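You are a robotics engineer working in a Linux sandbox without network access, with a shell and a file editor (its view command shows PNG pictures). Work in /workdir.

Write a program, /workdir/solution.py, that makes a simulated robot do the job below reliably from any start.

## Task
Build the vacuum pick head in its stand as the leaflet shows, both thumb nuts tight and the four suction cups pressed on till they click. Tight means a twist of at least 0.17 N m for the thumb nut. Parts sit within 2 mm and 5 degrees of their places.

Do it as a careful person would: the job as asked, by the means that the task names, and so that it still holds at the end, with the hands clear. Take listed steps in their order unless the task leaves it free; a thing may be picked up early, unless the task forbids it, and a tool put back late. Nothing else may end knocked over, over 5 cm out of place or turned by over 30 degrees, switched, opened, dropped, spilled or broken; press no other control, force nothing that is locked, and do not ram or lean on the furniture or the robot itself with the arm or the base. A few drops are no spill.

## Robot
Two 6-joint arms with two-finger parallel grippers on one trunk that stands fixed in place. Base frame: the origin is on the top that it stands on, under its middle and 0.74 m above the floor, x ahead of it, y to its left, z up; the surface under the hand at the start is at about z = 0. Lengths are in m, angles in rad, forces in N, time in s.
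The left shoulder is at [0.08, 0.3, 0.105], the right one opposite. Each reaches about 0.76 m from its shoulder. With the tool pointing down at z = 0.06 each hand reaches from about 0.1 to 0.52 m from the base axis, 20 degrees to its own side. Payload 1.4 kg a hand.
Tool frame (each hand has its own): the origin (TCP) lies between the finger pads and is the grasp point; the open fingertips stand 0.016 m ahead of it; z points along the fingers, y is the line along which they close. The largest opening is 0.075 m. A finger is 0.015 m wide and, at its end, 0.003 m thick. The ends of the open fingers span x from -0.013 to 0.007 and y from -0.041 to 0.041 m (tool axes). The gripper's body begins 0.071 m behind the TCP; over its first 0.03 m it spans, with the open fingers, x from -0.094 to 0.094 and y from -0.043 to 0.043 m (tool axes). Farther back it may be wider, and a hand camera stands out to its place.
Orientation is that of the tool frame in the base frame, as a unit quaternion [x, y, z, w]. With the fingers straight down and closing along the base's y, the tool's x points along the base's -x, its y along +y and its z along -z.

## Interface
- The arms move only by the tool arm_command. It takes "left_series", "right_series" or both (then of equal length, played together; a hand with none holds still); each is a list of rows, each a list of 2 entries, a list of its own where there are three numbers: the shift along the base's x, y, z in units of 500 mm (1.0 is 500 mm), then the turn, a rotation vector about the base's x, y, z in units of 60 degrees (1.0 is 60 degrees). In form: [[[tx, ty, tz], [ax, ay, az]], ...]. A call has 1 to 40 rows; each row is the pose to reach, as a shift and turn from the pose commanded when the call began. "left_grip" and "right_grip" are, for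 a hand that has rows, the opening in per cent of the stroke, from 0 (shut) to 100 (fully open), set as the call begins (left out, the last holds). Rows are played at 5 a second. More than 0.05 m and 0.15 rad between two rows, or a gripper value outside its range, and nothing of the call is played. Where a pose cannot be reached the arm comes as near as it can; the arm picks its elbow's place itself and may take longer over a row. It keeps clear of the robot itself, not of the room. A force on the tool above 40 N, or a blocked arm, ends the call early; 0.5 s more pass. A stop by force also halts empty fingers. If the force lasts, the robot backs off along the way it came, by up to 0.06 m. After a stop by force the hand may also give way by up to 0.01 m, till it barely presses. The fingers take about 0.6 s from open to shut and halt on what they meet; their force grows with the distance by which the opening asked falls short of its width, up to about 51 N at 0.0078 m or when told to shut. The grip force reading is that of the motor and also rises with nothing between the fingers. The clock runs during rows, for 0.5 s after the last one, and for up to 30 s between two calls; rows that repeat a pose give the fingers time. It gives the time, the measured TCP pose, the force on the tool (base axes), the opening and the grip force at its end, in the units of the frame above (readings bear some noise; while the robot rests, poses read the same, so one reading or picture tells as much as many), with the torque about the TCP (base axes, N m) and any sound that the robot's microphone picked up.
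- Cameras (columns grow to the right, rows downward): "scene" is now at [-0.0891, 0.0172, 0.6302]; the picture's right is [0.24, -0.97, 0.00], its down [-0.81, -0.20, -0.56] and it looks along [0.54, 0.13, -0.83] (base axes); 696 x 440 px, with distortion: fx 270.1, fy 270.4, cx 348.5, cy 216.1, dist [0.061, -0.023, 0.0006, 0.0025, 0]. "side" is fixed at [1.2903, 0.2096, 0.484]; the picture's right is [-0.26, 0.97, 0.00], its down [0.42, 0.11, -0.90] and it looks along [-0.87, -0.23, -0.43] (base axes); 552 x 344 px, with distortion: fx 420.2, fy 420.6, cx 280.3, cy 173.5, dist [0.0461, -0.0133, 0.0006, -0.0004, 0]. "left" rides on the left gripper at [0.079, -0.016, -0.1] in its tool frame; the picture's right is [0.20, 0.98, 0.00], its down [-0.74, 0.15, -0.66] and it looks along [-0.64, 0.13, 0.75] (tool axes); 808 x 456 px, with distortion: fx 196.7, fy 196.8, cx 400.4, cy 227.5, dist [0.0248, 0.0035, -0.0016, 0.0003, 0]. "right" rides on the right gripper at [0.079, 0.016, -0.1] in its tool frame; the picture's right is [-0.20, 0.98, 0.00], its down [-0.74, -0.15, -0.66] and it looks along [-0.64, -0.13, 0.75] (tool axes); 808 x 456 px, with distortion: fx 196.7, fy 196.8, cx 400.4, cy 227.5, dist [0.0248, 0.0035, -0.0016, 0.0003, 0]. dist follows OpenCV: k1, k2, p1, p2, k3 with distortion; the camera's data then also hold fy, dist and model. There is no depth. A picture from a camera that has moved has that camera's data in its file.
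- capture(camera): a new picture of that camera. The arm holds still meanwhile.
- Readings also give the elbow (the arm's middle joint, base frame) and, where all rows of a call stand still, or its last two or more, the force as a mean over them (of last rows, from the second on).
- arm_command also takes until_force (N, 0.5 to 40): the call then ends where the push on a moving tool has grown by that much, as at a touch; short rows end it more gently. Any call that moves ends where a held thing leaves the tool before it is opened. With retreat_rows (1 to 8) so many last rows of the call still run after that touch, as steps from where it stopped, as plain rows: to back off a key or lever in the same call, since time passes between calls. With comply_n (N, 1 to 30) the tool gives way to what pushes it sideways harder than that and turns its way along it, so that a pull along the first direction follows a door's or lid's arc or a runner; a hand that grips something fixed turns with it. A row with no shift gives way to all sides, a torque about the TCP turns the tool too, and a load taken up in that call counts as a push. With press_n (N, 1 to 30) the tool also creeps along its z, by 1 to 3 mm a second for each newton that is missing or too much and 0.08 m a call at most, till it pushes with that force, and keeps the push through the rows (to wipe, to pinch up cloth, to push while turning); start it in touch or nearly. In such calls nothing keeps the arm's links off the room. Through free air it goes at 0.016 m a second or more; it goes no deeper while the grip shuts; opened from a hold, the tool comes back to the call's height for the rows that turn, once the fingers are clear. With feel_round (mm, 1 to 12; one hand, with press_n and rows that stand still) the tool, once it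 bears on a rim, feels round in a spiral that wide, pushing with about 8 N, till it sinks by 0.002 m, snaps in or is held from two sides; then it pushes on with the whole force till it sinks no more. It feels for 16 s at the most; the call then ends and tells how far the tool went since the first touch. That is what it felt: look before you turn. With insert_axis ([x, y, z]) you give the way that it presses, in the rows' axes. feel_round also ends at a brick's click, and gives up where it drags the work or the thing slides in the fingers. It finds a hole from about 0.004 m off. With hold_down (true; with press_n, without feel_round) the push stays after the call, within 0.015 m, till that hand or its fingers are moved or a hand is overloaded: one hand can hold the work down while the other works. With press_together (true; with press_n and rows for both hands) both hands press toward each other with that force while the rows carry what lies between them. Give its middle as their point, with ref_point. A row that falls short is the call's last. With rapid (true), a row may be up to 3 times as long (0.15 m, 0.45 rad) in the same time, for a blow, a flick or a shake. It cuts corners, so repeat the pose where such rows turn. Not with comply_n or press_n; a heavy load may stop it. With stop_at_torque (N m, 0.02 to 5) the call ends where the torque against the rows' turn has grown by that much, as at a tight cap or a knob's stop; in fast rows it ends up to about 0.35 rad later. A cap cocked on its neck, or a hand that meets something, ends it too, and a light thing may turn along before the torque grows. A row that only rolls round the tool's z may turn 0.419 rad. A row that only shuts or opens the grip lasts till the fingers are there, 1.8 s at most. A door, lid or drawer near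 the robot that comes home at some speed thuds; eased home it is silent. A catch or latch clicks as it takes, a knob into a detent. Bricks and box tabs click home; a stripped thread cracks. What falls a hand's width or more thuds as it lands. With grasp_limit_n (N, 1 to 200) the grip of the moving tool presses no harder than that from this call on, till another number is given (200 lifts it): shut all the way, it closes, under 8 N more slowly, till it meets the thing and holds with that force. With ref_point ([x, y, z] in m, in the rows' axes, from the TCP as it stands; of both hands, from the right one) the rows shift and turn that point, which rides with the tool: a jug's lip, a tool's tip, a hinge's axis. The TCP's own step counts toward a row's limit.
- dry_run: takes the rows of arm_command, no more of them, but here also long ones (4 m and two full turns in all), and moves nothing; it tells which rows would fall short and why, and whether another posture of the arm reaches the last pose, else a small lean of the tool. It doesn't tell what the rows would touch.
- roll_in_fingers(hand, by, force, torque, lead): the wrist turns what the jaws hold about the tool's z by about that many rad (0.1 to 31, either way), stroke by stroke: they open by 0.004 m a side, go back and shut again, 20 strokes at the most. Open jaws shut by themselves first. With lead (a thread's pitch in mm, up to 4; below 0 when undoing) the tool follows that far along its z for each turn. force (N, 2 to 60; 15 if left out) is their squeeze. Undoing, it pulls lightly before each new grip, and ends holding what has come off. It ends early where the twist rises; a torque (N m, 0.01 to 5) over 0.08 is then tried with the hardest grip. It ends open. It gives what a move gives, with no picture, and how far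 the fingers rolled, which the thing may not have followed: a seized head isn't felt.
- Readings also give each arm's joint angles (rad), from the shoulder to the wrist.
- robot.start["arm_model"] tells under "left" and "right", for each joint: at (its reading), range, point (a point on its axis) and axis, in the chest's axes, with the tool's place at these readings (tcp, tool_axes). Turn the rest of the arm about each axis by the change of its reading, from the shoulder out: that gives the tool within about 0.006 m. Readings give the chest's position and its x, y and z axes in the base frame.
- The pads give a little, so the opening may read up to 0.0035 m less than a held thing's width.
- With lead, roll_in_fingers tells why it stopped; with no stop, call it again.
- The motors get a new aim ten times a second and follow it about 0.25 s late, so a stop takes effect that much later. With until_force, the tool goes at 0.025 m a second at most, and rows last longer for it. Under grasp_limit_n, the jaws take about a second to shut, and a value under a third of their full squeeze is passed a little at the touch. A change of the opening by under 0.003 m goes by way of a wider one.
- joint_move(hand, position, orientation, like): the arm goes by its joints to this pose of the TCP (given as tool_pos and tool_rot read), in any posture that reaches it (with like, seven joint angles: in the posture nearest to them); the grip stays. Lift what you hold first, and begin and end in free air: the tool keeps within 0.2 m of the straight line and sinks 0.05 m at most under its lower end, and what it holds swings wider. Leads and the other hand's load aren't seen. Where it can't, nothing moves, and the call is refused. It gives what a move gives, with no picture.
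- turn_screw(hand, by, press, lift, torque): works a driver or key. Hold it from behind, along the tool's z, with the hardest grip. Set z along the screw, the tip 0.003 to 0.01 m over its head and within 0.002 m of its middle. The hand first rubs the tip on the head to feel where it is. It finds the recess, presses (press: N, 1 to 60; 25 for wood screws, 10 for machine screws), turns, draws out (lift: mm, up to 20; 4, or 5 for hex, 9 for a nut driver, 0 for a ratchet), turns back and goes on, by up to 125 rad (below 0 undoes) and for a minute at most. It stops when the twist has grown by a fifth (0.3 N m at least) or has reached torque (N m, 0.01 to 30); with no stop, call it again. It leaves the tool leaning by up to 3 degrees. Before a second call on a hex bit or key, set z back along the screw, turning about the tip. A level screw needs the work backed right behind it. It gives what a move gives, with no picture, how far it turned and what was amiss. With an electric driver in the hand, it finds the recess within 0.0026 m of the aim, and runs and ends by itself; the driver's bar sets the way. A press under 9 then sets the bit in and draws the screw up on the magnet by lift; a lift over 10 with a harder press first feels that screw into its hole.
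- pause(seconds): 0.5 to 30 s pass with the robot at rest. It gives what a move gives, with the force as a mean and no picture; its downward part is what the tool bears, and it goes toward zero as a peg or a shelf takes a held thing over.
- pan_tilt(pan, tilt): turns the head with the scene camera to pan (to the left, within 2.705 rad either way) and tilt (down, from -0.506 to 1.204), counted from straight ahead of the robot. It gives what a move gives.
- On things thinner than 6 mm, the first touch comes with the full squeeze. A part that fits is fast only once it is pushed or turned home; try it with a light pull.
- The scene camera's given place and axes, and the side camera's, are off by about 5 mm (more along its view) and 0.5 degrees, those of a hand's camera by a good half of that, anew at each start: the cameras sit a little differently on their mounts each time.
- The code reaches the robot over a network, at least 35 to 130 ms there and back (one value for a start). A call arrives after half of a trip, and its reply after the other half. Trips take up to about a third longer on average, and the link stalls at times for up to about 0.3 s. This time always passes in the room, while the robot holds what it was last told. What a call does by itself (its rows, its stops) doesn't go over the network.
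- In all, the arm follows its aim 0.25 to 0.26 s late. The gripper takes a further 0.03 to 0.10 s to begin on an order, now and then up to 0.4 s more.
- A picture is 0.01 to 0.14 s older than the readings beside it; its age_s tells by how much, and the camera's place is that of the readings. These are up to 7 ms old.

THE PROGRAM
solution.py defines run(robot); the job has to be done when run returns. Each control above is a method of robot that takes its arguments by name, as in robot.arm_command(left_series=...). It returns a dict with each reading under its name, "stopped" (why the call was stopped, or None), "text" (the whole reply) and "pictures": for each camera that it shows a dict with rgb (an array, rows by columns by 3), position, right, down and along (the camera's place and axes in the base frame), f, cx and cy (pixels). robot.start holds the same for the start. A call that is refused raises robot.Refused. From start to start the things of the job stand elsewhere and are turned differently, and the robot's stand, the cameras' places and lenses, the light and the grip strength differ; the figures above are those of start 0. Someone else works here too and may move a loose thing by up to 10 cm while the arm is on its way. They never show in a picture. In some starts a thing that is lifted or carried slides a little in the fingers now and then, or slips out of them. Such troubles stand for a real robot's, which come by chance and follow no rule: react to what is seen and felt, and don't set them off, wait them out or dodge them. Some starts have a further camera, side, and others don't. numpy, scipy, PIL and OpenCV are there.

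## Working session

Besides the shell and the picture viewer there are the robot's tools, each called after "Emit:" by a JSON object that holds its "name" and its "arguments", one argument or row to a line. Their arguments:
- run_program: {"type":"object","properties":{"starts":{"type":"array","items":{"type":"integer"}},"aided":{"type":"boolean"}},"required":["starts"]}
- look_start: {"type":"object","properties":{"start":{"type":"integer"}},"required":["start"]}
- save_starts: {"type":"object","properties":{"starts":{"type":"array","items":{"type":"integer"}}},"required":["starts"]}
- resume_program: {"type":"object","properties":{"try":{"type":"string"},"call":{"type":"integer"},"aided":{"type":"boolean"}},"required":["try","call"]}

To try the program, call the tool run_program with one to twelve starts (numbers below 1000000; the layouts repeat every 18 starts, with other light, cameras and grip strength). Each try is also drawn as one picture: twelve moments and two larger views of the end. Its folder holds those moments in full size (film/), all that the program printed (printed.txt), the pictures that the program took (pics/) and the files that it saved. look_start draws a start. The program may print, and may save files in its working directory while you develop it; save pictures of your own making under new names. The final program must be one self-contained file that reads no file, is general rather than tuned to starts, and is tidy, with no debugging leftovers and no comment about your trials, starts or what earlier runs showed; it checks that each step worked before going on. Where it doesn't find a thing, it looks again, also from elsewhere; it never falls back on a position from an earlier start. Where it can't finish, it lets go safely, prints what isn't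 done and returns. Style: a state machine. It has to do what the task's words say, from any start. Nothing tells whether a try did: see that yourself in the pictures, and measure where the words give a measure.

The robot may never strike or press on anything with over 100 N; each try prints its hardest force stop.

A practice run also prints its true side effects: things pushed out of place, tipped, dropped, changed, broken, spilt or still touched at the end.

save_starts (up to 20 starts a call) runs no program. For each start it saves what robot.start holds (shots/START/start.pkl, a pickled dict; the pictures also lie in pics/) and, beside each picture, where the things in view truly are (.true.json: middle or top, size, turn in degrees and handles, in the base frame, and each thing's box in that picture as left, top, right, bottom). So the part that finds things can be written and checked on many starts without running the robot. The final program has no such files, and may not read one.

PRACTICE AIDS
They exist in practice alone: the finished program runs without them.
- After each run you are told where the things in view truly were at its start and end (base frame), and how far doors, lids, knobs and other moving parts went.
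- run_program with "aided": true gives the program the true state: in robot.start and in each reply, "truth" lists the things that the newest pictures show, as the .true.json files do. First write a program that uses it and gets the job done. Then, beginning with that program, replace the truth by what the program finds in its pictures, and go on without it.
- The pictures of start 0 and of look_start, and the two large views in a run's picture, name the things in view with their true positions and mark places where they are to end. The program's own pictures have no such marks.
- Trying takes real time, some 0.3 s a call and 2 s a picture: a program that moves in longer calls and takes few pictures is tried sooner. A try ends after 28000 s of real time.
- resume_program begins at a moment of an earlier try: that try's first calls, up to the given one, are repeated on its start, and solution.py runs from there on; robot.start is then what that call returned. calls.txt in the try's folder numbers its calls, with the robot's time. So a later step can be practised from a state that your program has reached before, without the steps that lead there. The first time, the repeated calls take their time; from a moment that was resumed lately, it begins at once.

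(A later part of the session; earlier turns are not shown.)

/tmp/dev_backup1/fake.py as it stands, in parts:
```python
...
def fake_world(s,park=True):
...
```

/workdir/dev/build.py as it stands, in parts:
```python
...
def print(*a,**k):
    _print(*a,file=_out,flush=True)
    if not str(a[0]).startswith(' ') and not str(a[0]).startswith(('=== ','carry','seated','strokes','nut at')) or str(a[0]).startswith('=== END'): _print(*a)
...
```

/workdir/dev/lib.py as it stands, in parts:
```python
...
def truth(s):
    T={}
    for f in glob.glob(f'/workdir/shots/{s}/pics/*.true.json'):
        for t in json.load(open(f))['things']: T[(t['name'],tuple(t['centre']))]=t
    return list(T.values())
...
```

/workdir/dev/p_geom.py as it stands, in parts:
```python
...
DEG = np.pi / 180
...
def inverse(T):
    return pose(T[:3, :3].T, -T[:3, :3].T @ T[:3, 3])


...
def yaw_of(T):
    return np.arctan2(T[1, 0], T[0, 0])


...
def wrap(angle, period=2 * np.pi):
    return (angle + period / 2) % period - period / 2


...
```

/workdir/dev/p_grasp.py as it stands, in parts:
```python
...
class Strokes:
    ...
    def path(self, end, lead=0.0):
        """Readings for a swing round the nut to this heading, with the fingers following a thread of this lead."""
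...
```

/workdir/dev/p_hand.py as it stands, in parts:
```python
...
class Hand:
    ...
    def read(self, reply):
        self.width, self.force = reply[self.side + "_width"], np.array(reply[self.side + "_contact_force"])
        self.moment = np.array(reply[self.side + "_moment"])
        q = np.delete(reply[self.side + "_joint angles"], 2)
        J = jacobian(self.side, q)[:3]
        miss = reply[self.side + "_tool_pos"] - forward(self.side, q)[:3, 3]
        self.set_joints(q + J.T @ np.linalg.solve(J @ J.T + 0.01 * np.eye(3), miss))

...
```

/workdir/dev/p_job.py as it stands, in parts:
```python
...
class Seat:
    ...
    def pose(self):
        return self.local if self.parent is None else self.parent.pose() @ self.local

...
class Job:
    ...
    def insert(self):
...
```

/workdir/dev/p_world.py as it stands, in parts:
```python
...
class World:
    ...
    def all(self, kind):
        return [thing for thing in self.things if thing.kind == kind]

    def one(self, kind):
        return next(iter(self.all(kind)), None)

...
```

```bash
cd /workdir/dev && cat build.py dev_tail.py mock.py fake.py lib.py h_grip.py; ls /workdir /workdir/dev
```

```text
import sys,re,glob
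a=dict(x.split('=') for x in sys.argv[1:] if '=' in x)
src=open('/workdir/dev/p_head.py').read() if glob.glob('/workdir/dev/p_head.py') else ''
for p in open('/workdir/dev/parts.txt').read().split(): src+=open(f'/workdir/dev/{p}.py').read().strip('\n')+'\n\n\n'
src=src.rstrip('\n')+'\n'
if 'final' not in sys.argv:
    res=None
    if 'ck' in a:
        run,n=a['ck'].split(':');res=(glob.glob(f'/workdir/runs/{run}*/ck{int(n):04d}.pkl')[0],int(n));print(res)
    src+=f"\n_RESUME={res!r}\n_STOP={a.get('stop')!r}\n_OVERLAY={a.get('ov','1')=='1'}\n_HOOK=None\n"
    tail=open('/workdir/dev/dev_tail.py').read()
    if 'quiet' not in a or a['quiet']=='1':
        tail+='''
_out=open('trace.txt','w');_print=print
def print(*a,**k):
    _print(*a,file=_out,flush=True)
    if not str(a[0]).startswith(' ') and not str(a[0]).startswith(('=== ','carry','seated','strokes','nut at')) or str(a[0]).startswith('=== END'): _print(*a)
'''
    src+=tail
    if 'hook' in a: src+='\n'+open('/workdir/dev/'+a['hook']).read()+'\n_HOOK=hook\n'
open('/workdir/solution.py','w').write(src);compile(src,'solution.py','exec');print(len(src.split('\n')),'lines')

# ================= development only =================
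import sys as _sys, time as _time, pickle as _pickle, traceback as _tb
_sys.path.insert(0, '/workdir/dev')
import ckpt as _ck
np.set_printoptions(precision=3, suppress=True, linewidth=220)
def _f(v, k=1000, n=1): return '[' + ' '.join(f'{x*k:.{n}f}' for x in np.ravel(v)) + ']'
class _Robot:
    def __init__(s, r, n): s.r, s.start, s.Refused, s.n, s.truth, s.t, s.log = r, r.start, r.Refused, n, None, 0, []
    def __getattr__(s, name):
        def f(**k):
            rep = getattr(s.r, name)(**k); s.n += 1
            s.truth = rep.get('truth', s.truth); s.t = rep.get('time', s.t)
            s.log.append((s.n, name, k, {a: b for a, b in rep.items() if a not in ('pictures', 'truth', 'arm_model')}))
            extra = [l for l in rep['text'].split('\n') if not l.startswith(('left_', 'right_', 'time', 'chest', 'head', 'truth', 'Picture', 'picture', 'ok', 'OK', 'stops so far')) and 'joints allow' not in l and l.strip()]
            if name != 'capture' and (rep['stopped'] or extra): print(f'  #{s.n} {name} !!', rep['stopped'], str(extra)[:400])
            return rep
        return f
_send = Hand.send
def send(self, aims, width=None, **o):
    q0 = self.q.copy(); ok = _send(self, aims, width, **o); r = self.world.robot
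    print(f'  #{r.n} t{r.t:.0f} {self.side[0]} n{len(aims)} p{_f(self.pose()[:3,3])} dq{_f(self.q-q0,n=0)} lag{_f(self.aim-self.q,n=0)} F{_f(self.force,1,0)} w{self.width*1000:.1f}' + (f' {({k:v for k,v in o.items() if "series" not in k})}' if o else ''))
    return ok
Hand.send = send
_move = Hand.move
def move(self, T, *a, **o):
    ok = _move(self, T, *a, **o); d = difference(self.pose(), T)
    print(f'      miss{_f(d[:3])} {_f(d[3:],1/DEG)}'); return ok
Hand.move = move
_nudge = Hand.nudge
def nudge(self, T, points, *a, **o):
    b = self.miss(T, points); ok = _nudge(self, T, points, *a, **o)
    print(f'      nudge{_f(b)} -> {_f(self.miss(T, points))} {_f(difference(self.pose(), T)[3:],1/DEG)}'); return ok
Hand.nudge = nudge
_NAMES = {'bar': 'vacuum bar', 'plate': 'keeper plate', 'stem': 'cup stem', 'cup': 'suction cup', 'nut': 'thumb nut', 'block': 'stem block', 'board': 'peg board'}
_MID = {'bar': 11, 'plate': 4, 'stem': 15.5, 'cup': 11, 'nut': 8, 'block': 10, 'board': 8}
def _truth(world, t):
    T = world.robot.truth; T = T['things'] if isinstance(T, dict) else T
    if not T or t.kind not in _NAMES: return ''
    c = apply(t.pose(), (0, 0, _MID[t.kind] * MM)); m = [x for x in T if x['name'] == _NAMES[t.kind]]
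    if not m: return ''
    x = min(m, key=lambda x: norm(x['centre'] - c))
    return f" true{_f(x['centre'],n=0)} yaw{x['yaw']} tilt{x['tilt']} err{_f(c-x['centre'])}"
_look = World.look
def look(self, hand, thing=None, *a, **k):
    p0 = hand.pose(); t0 = _time.process_time(); ok = _look(self, hand, thing, *a, **k); s = self.sight; d = difference(hand.pose(), p0); fit = s.fit; n = self.robot.n
    sup = ' '.join(f'{t.kind[:2]}{s.support(t):.1f}' for i, t in enumerate(s.things) if fit.share[fit.owner == i].sum() > 12 and norm(t.pose()[:3,3]-hand.pose()[:3,3]) < .13)
    print(f'  #{n} LOOK {hand.side[0]} {ok} sup{fit.support()[0]:.2f} z{fit.surprise:.1f} jump{_f(d[:3])}{_f(d[3:],1/DEG)} {sup} cpu{_time.process_time()-t0:.1f}')
    t = thing or hand.held
    if t is not None:
        print(f'      {"held" if t is hand.held else "sees"} {t.kind} s{s.support(t):.2f} at{_f(t.pose()[:3,3])} up{_f(t.pose()[:2,2],1/DEG)} yaw{yaw_of(t.pose())/DEG:.1f} x{_f(self.belief.x[t.slot])}' + _truth(self, t))
    if _OVERLAY and len(fit.owner):
        im = cv2.resize(s.view.rgb, None, fx=2, fy=2, interpolation=cv2.INTER_CUBIC).clip(0, 255).astype(np.uint8)
        for uv, f in zip(fit.outline.pixels(fit.x), fit.found):
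            cv2.circle(im, tuple((((uv + .5) * 2 - .5) * 16).round().astype(int).tolist()), 11, (0, 255, 0) if f else (255, 0, 0), -1, cv2.LINE_AA, 4)
        cv2.imwrite(f'ov{n:04d}.jpg', im[:700, 300:1316][::-1, ::-1, ::-1], [cv2.IMWRITE_JPEG_QUALITY, 88])
    return ok
World.look = look
def run(robot):
    r = _Robot(robot, _RESUME[1] if _RESUME else 0); _ck.G.update(globals()); _ck.G['_robot'] = r; t0 = _time.time()
    r.truth = robot.start.get('truth')
    if _RESUME: job, state = _ck.load(_RESUME[0])
    else: job, state = Job(r), 'prepare'
    try:
        if _HOOK: state = _HOOK(job, state)
        while state and state != _STOP:
            print(f'=== {state} #{r.n} t{r.t:.0f} real{_time.time()-t0:.0f}'); _ck.save((job, state), f'ck{r.n:04d}.pkl')
            state = job.step(state) if hasattr(job, 'step') else getattr(job, state)()
        print(f'=== END {state} #{r.n} t{r.t:.0f} real{_time.time()-t0:.0f}'); _ck.save((job, state), f'ck{r.n:04d}.pkl')
    except Exception: print(_tb.format_exc())
    for h in job.world.hands.values(): print(' ', h.side, 'foot', _f(job.world.belief.x[h.foot_slot]), 'off', _f(job.world.belief.x[h.offset_slot]), 'lag', _f(h.lag.state.T, n=0))
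    _pickle.dump(r.log, open('log.pkl', 'wb'))
# a kinematic stand-in for the robot: finds Python errors and planning failures without the simulator
exec(open('/workdir/dev/lib.py').read());exec(open('/workdir/dev/fake.py').read())
import traceback
VERB='-v' in sys.argv
_p=print
def print(*a,**k):
    if VERB or not str(a[0]).startswith((' ','seated','nut at','carry','strokes')): _p(*a,**k)
    elif a[0]=='carry': _p(f'{a[1][:2]}{a[2][0]}{a[3]:.1f}p{a[5]}',end=' ')
    elif a[0]=='strokes': _p(f'T{a[1][0]}p{a[2]}:{a[3]-a[4]}',end=' ')
ROWS=[0,0]
def send(self,aims,width=None,**o):
    ROWS[0]+=len(aims)+3
    w=self.world;w.reply={'text':'click','stopped':None}
    if width is not None: self.width=width if width>0 else (JOB.carry.grasp.width if STATE[0]=='take' else .023)
    self.aim=aims[-1];return True
def follow(self,path,hold=2,learn=True,effort=None,width=None,**o):
    self.send(list(path)+[path[-1]]*hold,width)
    if STATE[0] in('insert','press') and effort is not None:
        old=self.q;self.q=path[-1];d=JOB.heights().min()
        if d<0: self.q=self.joints_to(shifted(self.pose(),-d*UP),0)
    elif 'stop_at_torque' in o and JOB.clearance()<0: return False
    elif effort is None: self.q=path[-1]
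    return True
def look(self,*a,**k): ROWS[1]+=1;return True
Hand.send=send;Hand.follow=follow;World.look=look;Hand.take_command=lambda s:None
for s in [int(a) for a in sys.argv[1:] if a!='-v']:
    w=fake_world(s);w.robot.Refused=KeyError;JOB=Job.__new__(Job);r=FakeRobot();r.start=start(s);Job.__init__(JOB,r);JOB.world=w;t=time.time();ROWS[:]=0,0
    for h in w.hands.values(): h.q=PARKED[h.side].copy();h.aim=h.q
    STATE=['choose'];_p(s,end=': ')
    try:
        while STATE[0]: last=STATE[0];STATE[0]=JOB.step(STATE[0])
    except Exception: traceback.print_exc()
    _p('END',last,f'cpu{time.time()-t:.0f} move{ROWS[0]/5:.0f} looks{ROWS[1]}',flush=True)
STAND={9:(.195,.07,-90),13:(.195,.07,-90),14:(.195,.07,-90),2:(.4,.265,-135),3:(.4,.265,-135),4:(.4,.265,-135),5:(.4,.265,-135),8:(.4,.265,-135),12:(.4,.265,-135),15:(.4,.265,-135),17:(.4,.265,-135),7:(.33,.335,-135),
 0:(.52,.045,180),1:(.52,.045,180),6:(.52,.045,180),10:(.52,.045,180),11:(.47,.105,180),16:(.47,.105,180)}
LEAF={9:(.55,-.04,-90),13:(.555,0,-91),14:(.56,0.01,-82),2:(.623,-.011,224),4:(.537,-.024,224),5:(.63,.015,240),8:(.6,0,217),12:(.554,-.062,236),15:(.736,.093,237)}
class FakeRobot: pass
def fake_world(s,park=True):
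    r=FakeRobot();r.start=start(s);w=World(r);z=np.zeros(6)
    def add(kind,x,y,yaw):
        t=w.add(kind,None,flat_pose(x,y,yaw*DEG),z)
        for k,a,h in LOADS[kind]: w.add(k,t,place(a,h),z)
    add('stand',*STAND[s]);N={'leaflet':'leaflet','keeper plate':'plate rest','vacuum bar':'bar rest','stem block':'block','peg board':'board','thumb nut':'nut'}
    for t in truth(s):
        if t['name'] in N: add(N[t['name']],*t['centre'][:2],t['yaw'])
    if not w.one('leaflet'): add('leaflet',*LEAF[s])
    if not w.one('board'): add('board',.215,.035,39)
    if park:
        for h in w.hands.values(): h.q=np.array([-1.0,-0.9,2.3,0.3,1.57,0])
    return w
import sys,os,glob,pickle,json,time
sys.path.insert(0,'/workdir/dev')
from util import load_pic,montage,crop
PARTS=[l.strip() for l in open('/workdir/dev/parts.txt') if l.strip()]
for _p in PARTS:
    exec(compile(open(f'/workdir/dev/{_p}.py').read(),f'/workdir/dev/{_p}.py','exec'))
np.set_printoptions(precision=4,suppress=True,linewidth=200)
def truth(s):
    T={}
    for f in glob.glob(f'/workdir/shots/{s}/pics/*.true.json'):
        for t in json.load(open(f))['things']: T[(t['name'],tuple(t['centre']))]=t
    return list(T.values())
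def start(s): return pickle.load(open(f'/workdir/shots/{s}/start.pkl','rb'))
def load_ck(run,n):
    import ckpt;ckpt.G.update(globals());ckpt.G['_robot']=None
    return ckpt.load(glob.glob(f'/workdir/runs/{run}*/ck{n:04d}.pkl')[0])
def scout(job, hand, point):
    for h in (0.2, 0.17, 0.14):
        for p in (30, 40, 50):
            out = point - base_of(hand.side); a = np.arctan2(out[1], out[0])
            q = hand.joints_to(pose(tool_axes(a, p * DEG), point + h * UP), 0.04)
            if q is not None:
                travel(hand, q); job.world.look(hand, job.world.one('stand'), 8); return
def hook(job, state):
    w = job.world; job.prepare(); job.survey(); bar = w.one('bar').pose()[:2, 3]
    case = min({17: (.738, .375), 0: (.77, .018), 10: (.751, -.025), 1: (.727, -.02), 12: (.696, .339), 11: (.739, .022), 2: (.66,.42)}.items(), key=lambda c: norm(bar - c[1]) + 0)[0]
    pl = w.one('plate').pose()[:2, 3]
    if norm(pl - (.6, .55)) < .025: case = 2
    if norm(pl - (.694, .201)) < .015 and abs(wrap(yaw_of(w.one('bar').pose()) - 144 * DEG, np.pi)) < .2: case = 11
    P = np.r_[20:69:3] * DEG
    def diag(x, r, d, mid, wd): return [Grasp(np.array((sx * x, 0, mid)) + rot_z(yaw) @ rot_x(sr * r * DEG) @ (0, 0, -d), wd, p, yaw, sr * r * DEG) for sx, yaw, p, sr in product((1, -1), (0, np.pi), P, (1, -1))]
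    def skew(x, k, z, wd): return [Grasp((sx * x, 0, z), wd / np.cos(k * DEG) + 8 * np.tan(k * DEG), p, yaw, 0, sk * k * DEG) for sx, yaw, p, sk in product((1, -1), (0, np.pi), P, (1, -1))]
    kind, G = {17: ('bar', diag(0, 40, 9, 11, 41.7)), 12: ('bar', diag(0, 31.4, 7, 11, 42.2)), 11: ('bar', diag(0, 40, 9, 11, 41.7)), 0: ('bar', skew(60, 0, 10, 36)),
               10: ('plate', skew(85, 35, 1, 30)), 1: ('plate', skew(85, 25, 1, 30)), 2: ('plate', diag(0, 15, 4, 4, 31))}[case]
    hand = w.hands['left']; part = w.one(kind); park(w.hands['right']); scout(job, hand, w.one('stand').pose()[:3, 3])
    S = Station(hand, part, [part.pose()], True); c, g = min(((S.best(g)[0], g) for g in G), key=lambda a: a[0]); print('case', case, kind, c, g.at, g.pitch / DEG)
    if c == np.inf: return None
    carry = Carry.__new__(Carry); carry.part, carry.hand, carry.grasp, carry.heading = part, hand, g, None
    job.carry, job.hand, job.part = carry, hand, part
    def pinch(width, force): hand.grip(0, force, 6); print('width', width, hand.width)
    job.pinch = pinch
    job.take()
    for k in range(3):
        w.call('pause', seconds=8); part.doubt(2); w.look(hand)
        print('rel', (w.belief.x[part.slot] * 1000).round(1), hand.width)
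        if k == 0: hand.move(shifted(hand.pose(), (-.03, .01, .01)))
    return None
/workdir:
dev
pics
runs
shots
solution.py
start0

/workdir/dev:
D.json
__pycache__
armerr.py
ba.py
ba0.pkl
ba1.pkl
ba2.py
base0.py
base1.py
build.py
ckpt.py
dev_tail.py
dims.py
fake.py
fing.py
fing2.py
h_cal.py
h_dry.py
h_grip.py
h_nut.py
h_press.py
h_prof.py
h_step.py
lib.py
mock.py
models.py
old
ortho.py
ov.py
p_arm.py
p_fit.py
p_geom.py
p_grasp.py
p_hand.py
p_job.py
p_plan.py
p_shape.py
p_survey.py
p_things.py
p_view.py
p_world.py
parts.txt
t_block.py
t_c.py
t_cal.py
t_cal2.py
t_dry.py
t_dry2.py
t_far.py
t_far2.py
t_far3.py
t_far4.py
t_plan.py
t_prof.py
t_reach.py
t_step.py
t_step2.py
t_step3.py
t_stroke.py
t_survey.py
t_wall.py
t_way.py
util.py
```

```bash
cd /workdir && ls runs | tail -30; ls shots; ls shots/0/pics; cat dev/util.py dev/ckpt.py dev/t_far4.py; python3 - <<'E'
import sys; sys.path.insert(0,'/workdir/dev')
exec(open('/workdir/dev/lib.py').read())
for s in range(18):
    T=truth(s)
    print(s,' | '.join(f"{t['name'].split()[-1]} {t['centre'][0]:.3f},{t['centre'][1]:.3f},{t['yaw']:.0f}" for t in T if t['name'] in('keeper plate','vacuum bar','stem block','peg board','thumb nut')))
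E
```

```text
008_start11
008_start13
008_start14
008_start3
009_start14
009_start3
010_start14
011_start11
011_start3
011_start9
012_start14
013_start9
014_start9
015_start9
016_start9
017_start9
018_start9
019_start0
019_start1
019_start11
019_start17
019_start3
019_start9
020_start0
020_start1
020_start10
020_start11
020_start12
020_start17
020_start2
0
1
10
11
12
13
14
15
16
17
2
3
4
5
6
7
8
9
000_left.json
000_left.png
000_left.true.json
000_right.json
000_right.png
000_right.true.json
000_scene.json
000_scene.png
000_scene.true.json
000_side.json
000_side.png
000_side.true.json
import numpy as np, cv2, json, pickle, os
from PIL import Image
from scipy.spatial.transform import Rotation as Rot
def load_pic(path):
    j=json.load(open(path.replace('.png','.json')))
    p={k:(np.array(v) if isinstance(v,list) else v) for k,v in j.items()}
    p['rgb']=np.array(Image.open(path).convert('RGB'))
    return p
def K_of(p): return np.array([[p['f'],0,p['cx']],[0,p.get('fy',p['f']),p['cy']],[0,0,1.]])
def R_of(p): return np.column_stack([p['right'],p['down'],p['along']])
def rays(p,uv):
    uv=np.asarray(uv,float).reshape(-1,1,2)
    n=cv2.undistortPoints(uv,K_of(p),np.array(p['dist'],float)).reshape(-1,2)
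    return np.c_[n,np.ones(len(n))]@R_of(p).T
def back(p,uv,z):
    d=rays(p,uv); o=np.array(p['position'])
    return o+d*((z-o[2])/d[:,2])[:,None]
def crop(path,box,scale,out,rot=False):
    im=Image.open(path).convert('RGB').crop(box)
    im=im.resize((int(im.width*scale),int(im.height*scale)),Image.BICUBIC)
    if rot: im=im.rotate(180)
    im.save(out)
def montage(paths,cols,out,box=None,scale=1,rot=False,label=True):
    from PIL import ImageDraw
    ims=[]
    for p in paths:
        im=Image.open(p).convert('RGB') if isinstance(p,str) else Image.fromarray(p)
        if box: im=im.crop(box)
        if scale!=1: im=im.resize((int(im.width*scale),int(im.height*scale)),Image.BICUBIC)
        if rot: im=im.rotate(180)
        if label and isinstance(p,str): ImageDraw.Draw(im).text((3,3),os.path.basename(p),fill=(255,255,0))
        ims.append(im)
    W=max(i.width for i in ims);H=max(i.height for i in ims)
    m=Image.new('RGB',(W*cols,H*((len(ims)+cols-1)//cols)))
    for i,im in enumerate(ims): m.paste(im,((i%cols)*W,(i//cols)*H))
    m.save(out)
import pickle,io
G={}
def make(name):
    c=G[name];return c.__new__(c)
class P(pickle.Pickler):
    def persistent_id(s,o):
        if o is G.get('_robot'): return 'robot'
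    def reducer_override(s,o):
        n=type(o).__name__
        if G.get(n) is type(o):
            if n in('View','Sight','Fit'): return (type(None),())
            return (make,(n,),o.__dict__)
        return NotImplemented
class U(pickle.Unpickler):
    def persistent_load(s,i): return G['_robot']
def save(o,f):
    with open(f,'wb') as h: P(h).dump(o)
def load(f): return U(open(f,'rb')).load()
exec(open('/workdir/dev/lib.py').read());exec(open('/workdir/dev/fake.py').read())
for s in [int(a) for a in sys.argv[1:]]:
    w=fake_world(s);part=w.one('plate')
    for h in w.hands.values(): h.q=PARKED[h.side].copy()
    seat=w.one('stand').pose()@place(0,POCKET_FLOOR)
    w.one('bar').put(w.one('stand'),place(0,POCKET_FLOOR),np.zeros(6))
    for st,x in zip(w.all('stem'),HOLES): st.put(w.one('bar'),place(x,BAR_HEIGHT),np.zeros(6))
    T=part.pose();print(s,T[:2,3],round(yaw_of(T)/DEG))
    h=w.hands['left'];S=Station(h,part,[T],True)
    for x,k,r in product((95,88),(0,10,20,30,40),(0,15)):
        best=None
        for sx,yaw,p,sk,sr in product((1,-1),(0,np.pi),np.r_[20:66:3]*DEG,(1,-1),(1,-1)):
            g=Grasp(np.array((sx*x,0,4))+rot_z(yaw)@rot_x(sr*r*DEG)@(0,0,-3),30/np.cos(k*DEG)+4,p,yaw,sr*r*DEG,sk*k*DEG)
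            for o in S.options(g):
                gp=S.room.gaps(o[4],g.width+.01)
                if best is None or min(gp[:2])>best[0]: best=(min(gp[:2]),round(p/DEG),(gp*1000).round(1),round(o[0],1))
        print('  x',x,'skew',k,'roll',r,best and best[1:])
0 bar 0.770,0.018,-180 | plate 0.710,0.205,-144 | nut 0.312,0.145,-114 | nut 0.208,0.099,-52 | block 0.221,-0.121,-160 | board 0.201,-0.006,-167
1 bar 0.727,-0.020,-165 | plate 0.807,0.170,-160 | nut 0.291,0.145,-79 | nut 0.244,0.209,-55 | board 0.260,0.024,-173 | block 0.189,-0.130,-150
2 bar 0.700,0.446,-152 | plate 0.600,0.550,-97 | nut 0.122,0.228,-36 | nut 0.137,-0.027,-67 | board 0.255,0.050,-137 | block 0.331,-0.007,-120
3 bar 0.654,0.398,-149 | plate 0.521,0.525,-113 | nut 0.130,0.152,-64 | nut 0.048,0.134,-30 | block 0.353,0.016,-118
4 bar 0.629,0.340,-159 | plate 0.496,0.544,-156 | nut 0.217,0.183,-81 | nut 0.048,0.138,-29 | board 0.237,0.062,-124 | block 0.322,0.013,-140
5 bar 0.670,0.365,-158 | plate 0.510,0.501,-118 | nut 0.174,0.108,-33 | nut 0.083,0.059,-43 | board 0.220,0.065,-142 | block 0.332,0.005,-146
6 bar 0.785,-0.073,-171 | plate 0.772,0.158,162 | nut 0.232,0.154,-84 | nut 0.203,0.079,-92 | board 0.179,0.025,179 | block 0.282,-0.061,-167
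7 bar 0.623,0.506,-111 | plate 0.513,0.629,-154 | nut 0.094,0.189,-72 | nut -0.013,0.222,-52 | block 0.203,0.006,-151 | board 0.135,0.109,-138
8 bar 0.711,0.381,-130 | plate 0.507,0.508,-162 | nut 0.163,0.203,-60 | nut 0.113,0.066,-11 | block 0.365,0.043,-137 | board 0.214,0.026,-150
9 bar 0.377,0.284,-91 | plate 0.233,0.310,-93 | nut 0.136,-0.106,31 | nut 0.030,-0.183,2 | block 0.310,-0.220,-81 | board 0.216,-0.277,-101
10 bar 0.751,-0.025,-169 | plate 0.744,0.188,-141 | nut 0.370,0.207,-115 | nut 0.255,0.097,-127 | block 0.188,-0.090,153 | board 0.228,0.033,-173
11 bar 0.739,0.022,144 | plate 0.694,0.201,148 | nut 0.223,0.239,-129 | nut 0.110,0.071,-122 | board 0.265,0.027,156 | block 0.135,-0.086,174
12 bar 0.696,0.339,-122 | plate 0.448,0.527,-133 | nut 0.248,0.168,-31 | nut 0.162,0.152,-74 | block 0.352,-0.003,-136 | board 0.229,0.042,-132
13 bar 0.364,0.275,-92 | plate 0.203,0.397,-77 | nut 0.097,-0.138,13 | nut 0.031,-0.143,9 | block 0.325,-0.255,-104 | board 0.226,-0.210,-94
14 bar 0.347,0.260,-65 | plate 0.162,0.366,-96 | nut 0.085,-0.177,4 | nut 0.169,-0.290,1 | block 0.366,-0.198,-74 | board 0.257,-0.204,-96
15 bar 0.689,0.465,-154 | plate 0.526,0.577,-125 | nut 0.299,0.125,-44 | nut 0.072,0.054,-30 | block 0.362,0.002,-155 | board 0.191,0.007,-150
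16 bar 0.776,0.012,176 | plate 0.639,0.191,153 | nut 0.295,0.232,-66 | nut 0.237,0.158,-89 | block 0.273,-0.045,-161 | board 0.200,0.074,-174
17 bar 0.738,0.375,-111 | plate 0.429,0.504,-111 | nut 0.200,0.107,-85 | nut 0.172,0.197,-36 | block 0.333,-0.003,-116 | board 0.233,0.035,-132
```

View /workdir/start0/pics/000_scene.png

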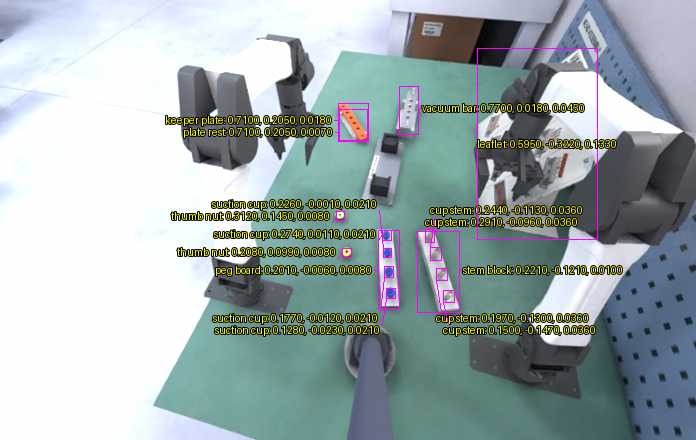

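```bash
cd /workdir/dev && python3 - <<'E'
exec(open('/workdir/dev/lib.py').read());exec(open('/workdir/dev/fake.py').read())
R={}
for s in range(18):
    w=fake_world(s);S=w.one('stand').pose();B=inverse(S);o=''
    for k in ('bar','plate','block','board','nut','leaflet'):
        for i,t in enumerate(w.all(k)):
            T=B@t.pose();v=(*(T[:2,3]*1000),wrap(yaw_of(T),np.pi)/DEG);R.setdefault(k+str(i),[]).append(v)
    print(s,'robot in stand frame',(B[:2,3]*1000).round(),round(yaw_of(B)/DEG))
for k,v in R.items(): v=np.array(v);print(k,v.min(0).round(),v.max(0).round(),v.mean(0).round())
print(np.array(R['bar0']).round().tolist());print(np.array(R['plate0']).round().tolist())
E
```

```text
0 robot in stand frame [520.  45.] -180
1 robot in stand frame [520.  45.] -180
2 robot in stand frame [470. -95.] 135
3 robot in stand frame [470. -95.] 135
4 robot in stand frame [470. -95.] 135
5 robot in stand frame [470. -95.] 135
6 robot in stand frame [520.  45.] -180
7 robot in stand frame [470.   4.] 135
8 robot in stand frame [470. -95.] 135
9 robot in stand frame [  70. -195.] 90
10 robot in stand frame [520.  45.] -180
11 robot in stand frame [470. 105.] -180
12 robot in stand frame [470. -95.] 135
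13 robot in stand frame [  70. -195.] 90
14 robot in stand frame [  70. -195.] 90
15 robot in stand frame [470. -95.] 135
16 robot in stand frame [470. 105.] -180
17 robot in stand frame [470. -95.] 135
bar0 [-346.   27.  -36.] [-190.  182.   25.] [-266.  109.   -1.]
plate0 [-343. -160.  -32.] [-169.   38.   39.] [-257.  -94.    4.]
block0 [182. 106. -27.] [335. 191.  30.] [262. 145.   3.]
board0 [205.  12. -24.] [347.  78.  13.] [286.  35.  -2.]
nut0 [ 150. -170.  -89.] [288.  28.  75.] [220. -91. -16.]
nut1 [ 209. -165.  -89.] [392.  34.  88.] [308. -87. -27.]
leaflet0 [-116.  301.  -11.] [140. 367.  16.] [  8. 341.   2.]
[[-250.0, 27.0, 0.0], [-207.0, 65.0, 15.0], [-340.0, 84.0, -17.0], [-274.0, 86.0, -14.0], [-215.0, 109.0, -24.0], [-262.0, 120.0, -23.0], [-265.0, 118.0, 9.0], [-328.0, 86.0, 24.0], [-302.0, 138.0, 5.0], [-214.0, 182.0, -1.0], [-231.0, 70.0, 11.0], [-269.0, 83.0, -36.0], [-262.0, 157.0, 13.0], [-205.0, 169.0, -2.0], [-190.0, 152.0, 25.0], [-346.0, 63.0, -19.0], [-306.0, 93.0, -4.0], [-317.0, 161.0, 24.0]]
[[-190.0, -160.0, 36.0], [-287.0, -125.0, 20.0], [-343.0, -60.0, 38.0], [-269.0, -98.0, 22.0], [-265.0, -129.0, -21.0], [-245.0, -89.0, 17.0], [-252.0, -113.0, -18.0], [-337.0, -78.0, -19.0], [-247.0, -96.0, -27.0], [-240.0, 38.0, -3.0], [-224.0, -143.0, 39.0], [-224.0, -96.0, -32.0], [-219.0, -151.0, 2.0], [-327.0, 8.0, 13.0], [-296.0, -33.0, -6.0], [-310.0, -132.0, 10.0], [-169.0, -86.0, -27.0], [-190.0, -148.0, 24.0]]
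```

```bash
cd /workdir/dev && cp p_grasp.py old/p_grasp_v1.py && cp p_job.py old/p_job_v1.py && OMP_NUM_THREADS=1 python3 t_far4.py 1 10
```

```text
1 [0.807 0.17 ] -160
  x 95 skew 0 roll 0 (59, array([ 13.5, -13.9, 237.5]), np.float64(2.6))
  x 95 skew 0 roll 15 (47, array([  7.1,  -8.1, 228.8]), np.float64(8.1))
  x 95 skew 10 roll 0 (53, array([ 11.5,   2.1, 233.7]), np.float64(4.2))
  x 95 skew 10 roll 15 (50, array([  7.2,  14.2, 238.5]), np.float64(1.6))
  x 95 skew 20 roll 0 (53, array([  8.3,   8.5, 238.9]), np.float64(1.7))
  x 95 skew 20 roll 15 (56, array([  5.7,   5.6, 245.6]), np.float64(0.7))
  x 95 skew 30 roll 0 (53, array([  5.5,   8.5, 240.6]), np.float64(1.3))
  x 95 skew 30 roll 15 (50, array([  6.6,  11. , 234.1]), np.float64(4.4))
  x 95 skew 40 roll 0 (50, array([  0.6,  15.9, 234.7]), np.float64(3.1))
  x 95 skew 40 roll 15 (50, array([  6. ,  11. , 238.3]), np.float64(1.8))
  x 88 skew 0 roll 0 (59, array([  9.8, -13.7, 236. ]), np.float64(4.7))
  x 88 skew 0 roll 15 (50, array([  6.4,  -8.1, 233.6]), np.float64(3.8))
  x 88 skew 10 roll 0 (56, array([  6.8,  -3.1, 238.4]), np.float64(2.3))
  x 88 skew 10 roll 15 (53, array([  2.6,   7.8, 241.4]), np.float64(1.3))
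  x 88 skew 20 roll 0 (53, array([  3. ,   8.5, 237.4]), np.float64(2.5))
  x 88 skew 20 roll 15 (56, array([ -0.7,   5.6, 245. ]), np.float64(0.8))
  x 88 skew 30 roll 0 (56, array([ -0.7,   1.1, 243.4]), np.float64(1.0))
  x 88 skew 30 roll 15 (53, array([  5.9,   3.9, 239.1]), np.float64(2.1))
  x 88 skew 40 roll 0 (56, array([ -0.7,   1.1, 243.2]), np.float64(1.1))
  x 88 skew 40 roll 15 (50, array([  6. ,  11. , 236.7]), np.float64(2.7))
10 [0.744 0.188] -141
  x 95 skew 0 roll 0 (62, array([ 13.6, -19.2, 224.1]), np.float64(16.5))
  x 95 skew 0 roll 15 (59, array([  7.6, -12.9, 236.9]), np.float64(0.9))
  x 95 skew 10 roll 0 (53, array([ 11.5, -11.3, 226.2]), np.float64(3.7))
  x 95 skew 10 roll 15 (56, array([  7.4,  -4.5, 242.7]), np.float64(0.7))
  x 95 skew 20 roll 0 (50, array([  7.9,  -3.3, 232.5]), np.float64(1.5))
  x 95 skew 20 roll 15 (35, array([  5.1,   2.7, 219.6]), np.float64(9.1))
  x 95 skew 30 roll 0 (47, array([  5.,   6., 234.]), np.float64(1.2))
  x 95 skew 30 roll 15 (53, array([  1.3,   5.3, 246. ]), np.float64(0.5))
  x 95 skew 40 roll 0 (41, array([  0.9,  10.5, 225.5]), np.float64(3.3))
  x 95 skew 40 roll 15 (59, array([ -1.3,  -1.6, 248.4]), np.float64(0.3))
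  x 88 skew 0 roll 0 (65, array([ 10.7, -20.9, 227.6]), np.float64(3.7))
  x 88 skew 0 roll 15 (59, array([  7.2,  -9.9, 237.5]), np.float64(1.0))
  x 88 skew 10 roll 0 (53, array([  6.4,  -6.9, 225.3]), np.float64(5.3))
  x 88 skew 10 roll 15 (56, array([  2.8,  -1.9, 243.3]), np.float64(0.7))
  x 88 skew 20 roll 0 (53, array([  3. ,   1. , 236.9]), np.float64(1.1))
  x 88 skew 20 roll 15 (53, array([ -1.1,   2.7, 244.3]), np.float64(0.6))
  x 88 skew 30 roll 0 (53, array([ -0.8,   1.4, 241.9]), np.float64(0.7))
  x 88 skew 30 roll 15 (56, array([ -1.1,  -1.3, 247.2]), np.float64(0.4))
  x 88 skew 40 roll 0 (56, array([ -0.7,   1.1, 246.4]), np.float64(0.5))
  x 88 skew 40 roll 15 (53, array([  6.2,   2.4, 241.5]), np.float64(0.7))
```

```bash
cd /workdir/dev && sed -e "/w.one('bar').put/d" -e "/for st,x in zip/d" -e "s/product((95,88),(0,10,20,30,40),(0,15))/product((95,88,50),(0,10,20),(0,15))/" t_far4.py > t_far5.py && OMP_NUM_THREADS=1 python3 t_far5.py 1 10 6 0
```

```text
1 [0.807 0.17 ] -160
  x 95 skew 0 roll 0 (59, array([ 13.5, -13.9, 237.5]), np.float64(2.6))
  x 95 skew 0 roll 15 (47, array([  7.1,  -8.1, 228.8]), np.float64(8.1))
  x 95 skew 10 roll 0 (53, array([ 11.5,   2.1, 233.7]), np.float64(4.2))
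  x 95 skew 10 roll 15 (50, array([  7.2,  14.2, 238.5]), np.float64(1.6))
  x 95 skew 20 roll 0 (53, array([  8.3,   8.5, 238.9]), np.float64(1.7))
  x 95 skew 20 roll 15 (56, array([  5.7,   5.6, 245.6]), np.float64(0.7))
  x 88 skew 0 roll 0 (59, array([  9.8, -13.7, 236. ]), np.float64(4.7))
  x 88 skew 0 roll 15 (50, array([  6.4,  -8.1, 233.6]), np.float64(3.8))
  x 88 skew 10 roll 0 (56, array([  6.8,  -3.1, 238.4]), np.float64(2.3))
  x 88 skew 10 roll 15 (53, array([  2.6,   7.8, 241.4]), np.float64(1.3))
  x 88 skew 20 roll 0 (53, array([  3. ,   8.5, 237.4]), np.float64(2.5))
  x 88 skew 20 roll 15 (56, array([ -0.7,   5.6, 245. ]), np.float64(0.8))
  x 50 skew 0 roll 0 None
  x 50 skew 0 roll 15 (59, array([  2.2,  -9.1, 238.5]), np.float64(8.6))
  x 50 skew 10 roll 0 (62, array([  5. , -13.6, 239.9]), np.float64(10.1))
  x 50 skew 10 roll 15 (56, array([  4.4,   5.6, 236.5]), np.float64(20.4))
  x 50 skew 20 roll 0 (59, array([  3.8,  -6.2, 238.7]), np.float64(11.0))
  x 50 skew 20 roll 15 (56, array([  4.2,   5.6, 237.7]), np.float64(13.4))
10 [0.744 0.188] -141
  x 95 skew 0 roll 0 (62, array([ 13.6, -18.4, 224.1]), np.float64(16.5))
  x 95 skew 0 roll 15 (50, array([  7.2,   7.1, 231.2]), np.float64(1.4))
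  x 95 skew 10 roll 0 (53, array([ 11.5,   1. , 226.2]), np.float64(3.7))
  x 95 skew 10 roll 15 (50, array([  7.2,  12.3, 238.7]), np.float64(0.8))
  x 95 skew 20 roll 0 (47, array([  7.6,   7. , 226.2]), np.float64(3.1))
  x 95 skew 20 roll 15 (50, array([  5.3,  12.3, 242.4]), np.float64(0.6))
  x 88 skew 0 roll 0 (65, array([ 10.7, -20.9, 227.6]), np.float64(3.7))
  x 88 skew 0 roll 15 (44, array([  6.1,   2.9, 222.8]), np.float64(3.8))
  x 88 skew 10 roll 0 (53, array([  6.4,   1. , 225.3]), np.float64(5.3))
  x 88 skew 10 roll 15 (53, array([  2.6,   5.2, 241. ]), np.float64(0.8))
  x 88 skew 20 roll 0 (47, array([  3.2,  13.5, 225. ]), np.float64(4.6))
  x 88 skew 20 roll 15 (53, array([ -1.1,   5.2, 244.3]), np.float64(0.6))
  x 50 skew 0 roll 0 None
  x 50 skew 0 roll 15 (62, array([  1.5, -16.4, 239.7]), np.float64(1.2))
  x 50 skew 10 roll 0 (59, array([  5.3, -13.7, 234.2]), np.float64(3.0))
  x 50 skew 10 roll 15 (44, array([  3.9,  -5.8, 224.7]), np.float64(8.8))
  x 50 skew 20 roll 0 (53, array([  4.2,   1.5, 233.4]), np.float64(2.5))
  x 50 skew 20 roll 15 (53, array([  4.1,   6.2, 242.8]), np.float64(0.8))
6 [0.772 0.158] 162
  x 95 skew 0 roll 0 (50, array([ 13. ,  15.9, 242.8]), np.float64(0.5))
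  x 95 skew 0 roll 15 (53, array([  7.4,  12.7, 244.9]), np.float64(0.5))
  x 95 skew 10 roll 0 (50, array([ 11.1,  15.9, 241.2]), np.float64(0.7))
  x 95 skew 10 roll 15 (53, array([  7.3,  12.7, 246.3]), np.float64(0.4))
  x 95 skew 20 roll 0 (53, array([  8.3,   8.5, 245. ]), np.float64(0.5))
  x 95 skew 20 roll 15 (53, array([  7.1,  12.7, 246.7]), np.float64(0.4))
  x 88 skew 0 roll 0 (50, array([  8.6,  15.9, 242.1]), np.float64(0.6))
  x 88 skew 0 roll 15 (53, array([  6.6,  12.7, 244.4]), np.float64(0.6))
  x 88 skew 10 roll 0 (53, array([  6.4,   8.5, 243.6]), np.float64(0.6))
  x 88 skew 10 roll 15 (53, array([  7.3,  12.7, 245.9]), np.float64(0.5))
  x 88 skew 20 roll 0 (41, array([  3.5,  37.2, 224.2]), np.float64(5.4))
  x 88 skew 20 roll 15 (53, array([  6.9,  12.7, 246.3]), np.float64(0.4))
  x 50 skew 0 roll 0 (50, array([  9.1,  15.9, 234.9]), np.float64(2.9))
  x 50 skew 0 roll 15 (50, array([  4.2,  17.4, 231.3]), np.float64(9.8))
  x 50 skew 10 roll 0 (50, array([  6.1,  15.9, 230.5]), np.float64(8.3))
  x 50 skew 10 roll 15 (56, array([  4.4,   5.6, 238.6]), np.float64(2.5))
  x 50 skew 20 roll 0 (50, array([  4.4,  15.9, 233.2]), np.float64(4.1))
  x 50 skew 20 roll 15 (53, array([  4.1,   3.9, 235.3]), np.float64(4.1))
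0 [0.71  0.205] -144
  x 95 skew 0 roll 0 (47, array([ 12.9,  15.7, 218.7]), np.float64(2.3))
  x 95 skew 0 roll 15 (50, array([  7.2,  12.3, 240. ]), np.float64(0.6))
  x 95 skew 10 roll 0 (47, array([ 10.8,  15.7, 231. ]), np.float64(0.9))
  x 95 skew 10 roll 15 (50, array([  7.2,  12.3, 244. ]), np.float64(0.5))
  x 95 skew 20 roll 0 (50, array([  7.9,   8.7, 240.9]), np.float64(0.6))
  x 95 skew 20 roll 15 (50, array([  7. ,  10.7, 217.3]), np.float64(1.8))
  x 88 skew 0 roll 0 (50, array([  8.6,   8.4, 223.5]), np.float64(1.7))
  x 88 skew 0 roll 15 (50, array([  6.4,  12.3, 239.9]), np.float64(0.6))
  x 88 skew 10 roll 0 (50, array([  5.9,   8.4, 234.8]), np.float64(0.8))
  x 88 skew 10 roll 15 (50, array([  7.2,  12.3, 232.2]), np.float64(0.9))
  x 88 skew 20 roll 0 (41, array([  3.5,  28.8, 228.3]), np.float64(1.1))
  x 88 skew 20 roll 15 (47, array([  6.8,  10.7, 227.1]), np.float64(1.5))
  x 50 skew 0 roll 0 (50, array([  9.1,   8.4, 218.7]), np.float64(12.2))
  x 50 skew 0 roll 15 (50, array([  4.2,  12.3, 238.7]), np.float64(0.8))
  x 50 skew 10 roll 0 (44, array([  6.6,  24. , 219.9]), np.float64(6.6))
  x 50 skew 10 roll 15 (56, array([  4.4,   4.3, 241. ]), np.float64(1.7))
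  x 50 skew 20 roll 0 (41, array([  4.9,  28.2, 222.5]), np.float64(3.7))
  x 50 skew 20 roll 15 (56, array([  4.2,   5.6, 247.5]), np.float64(0.4))
```

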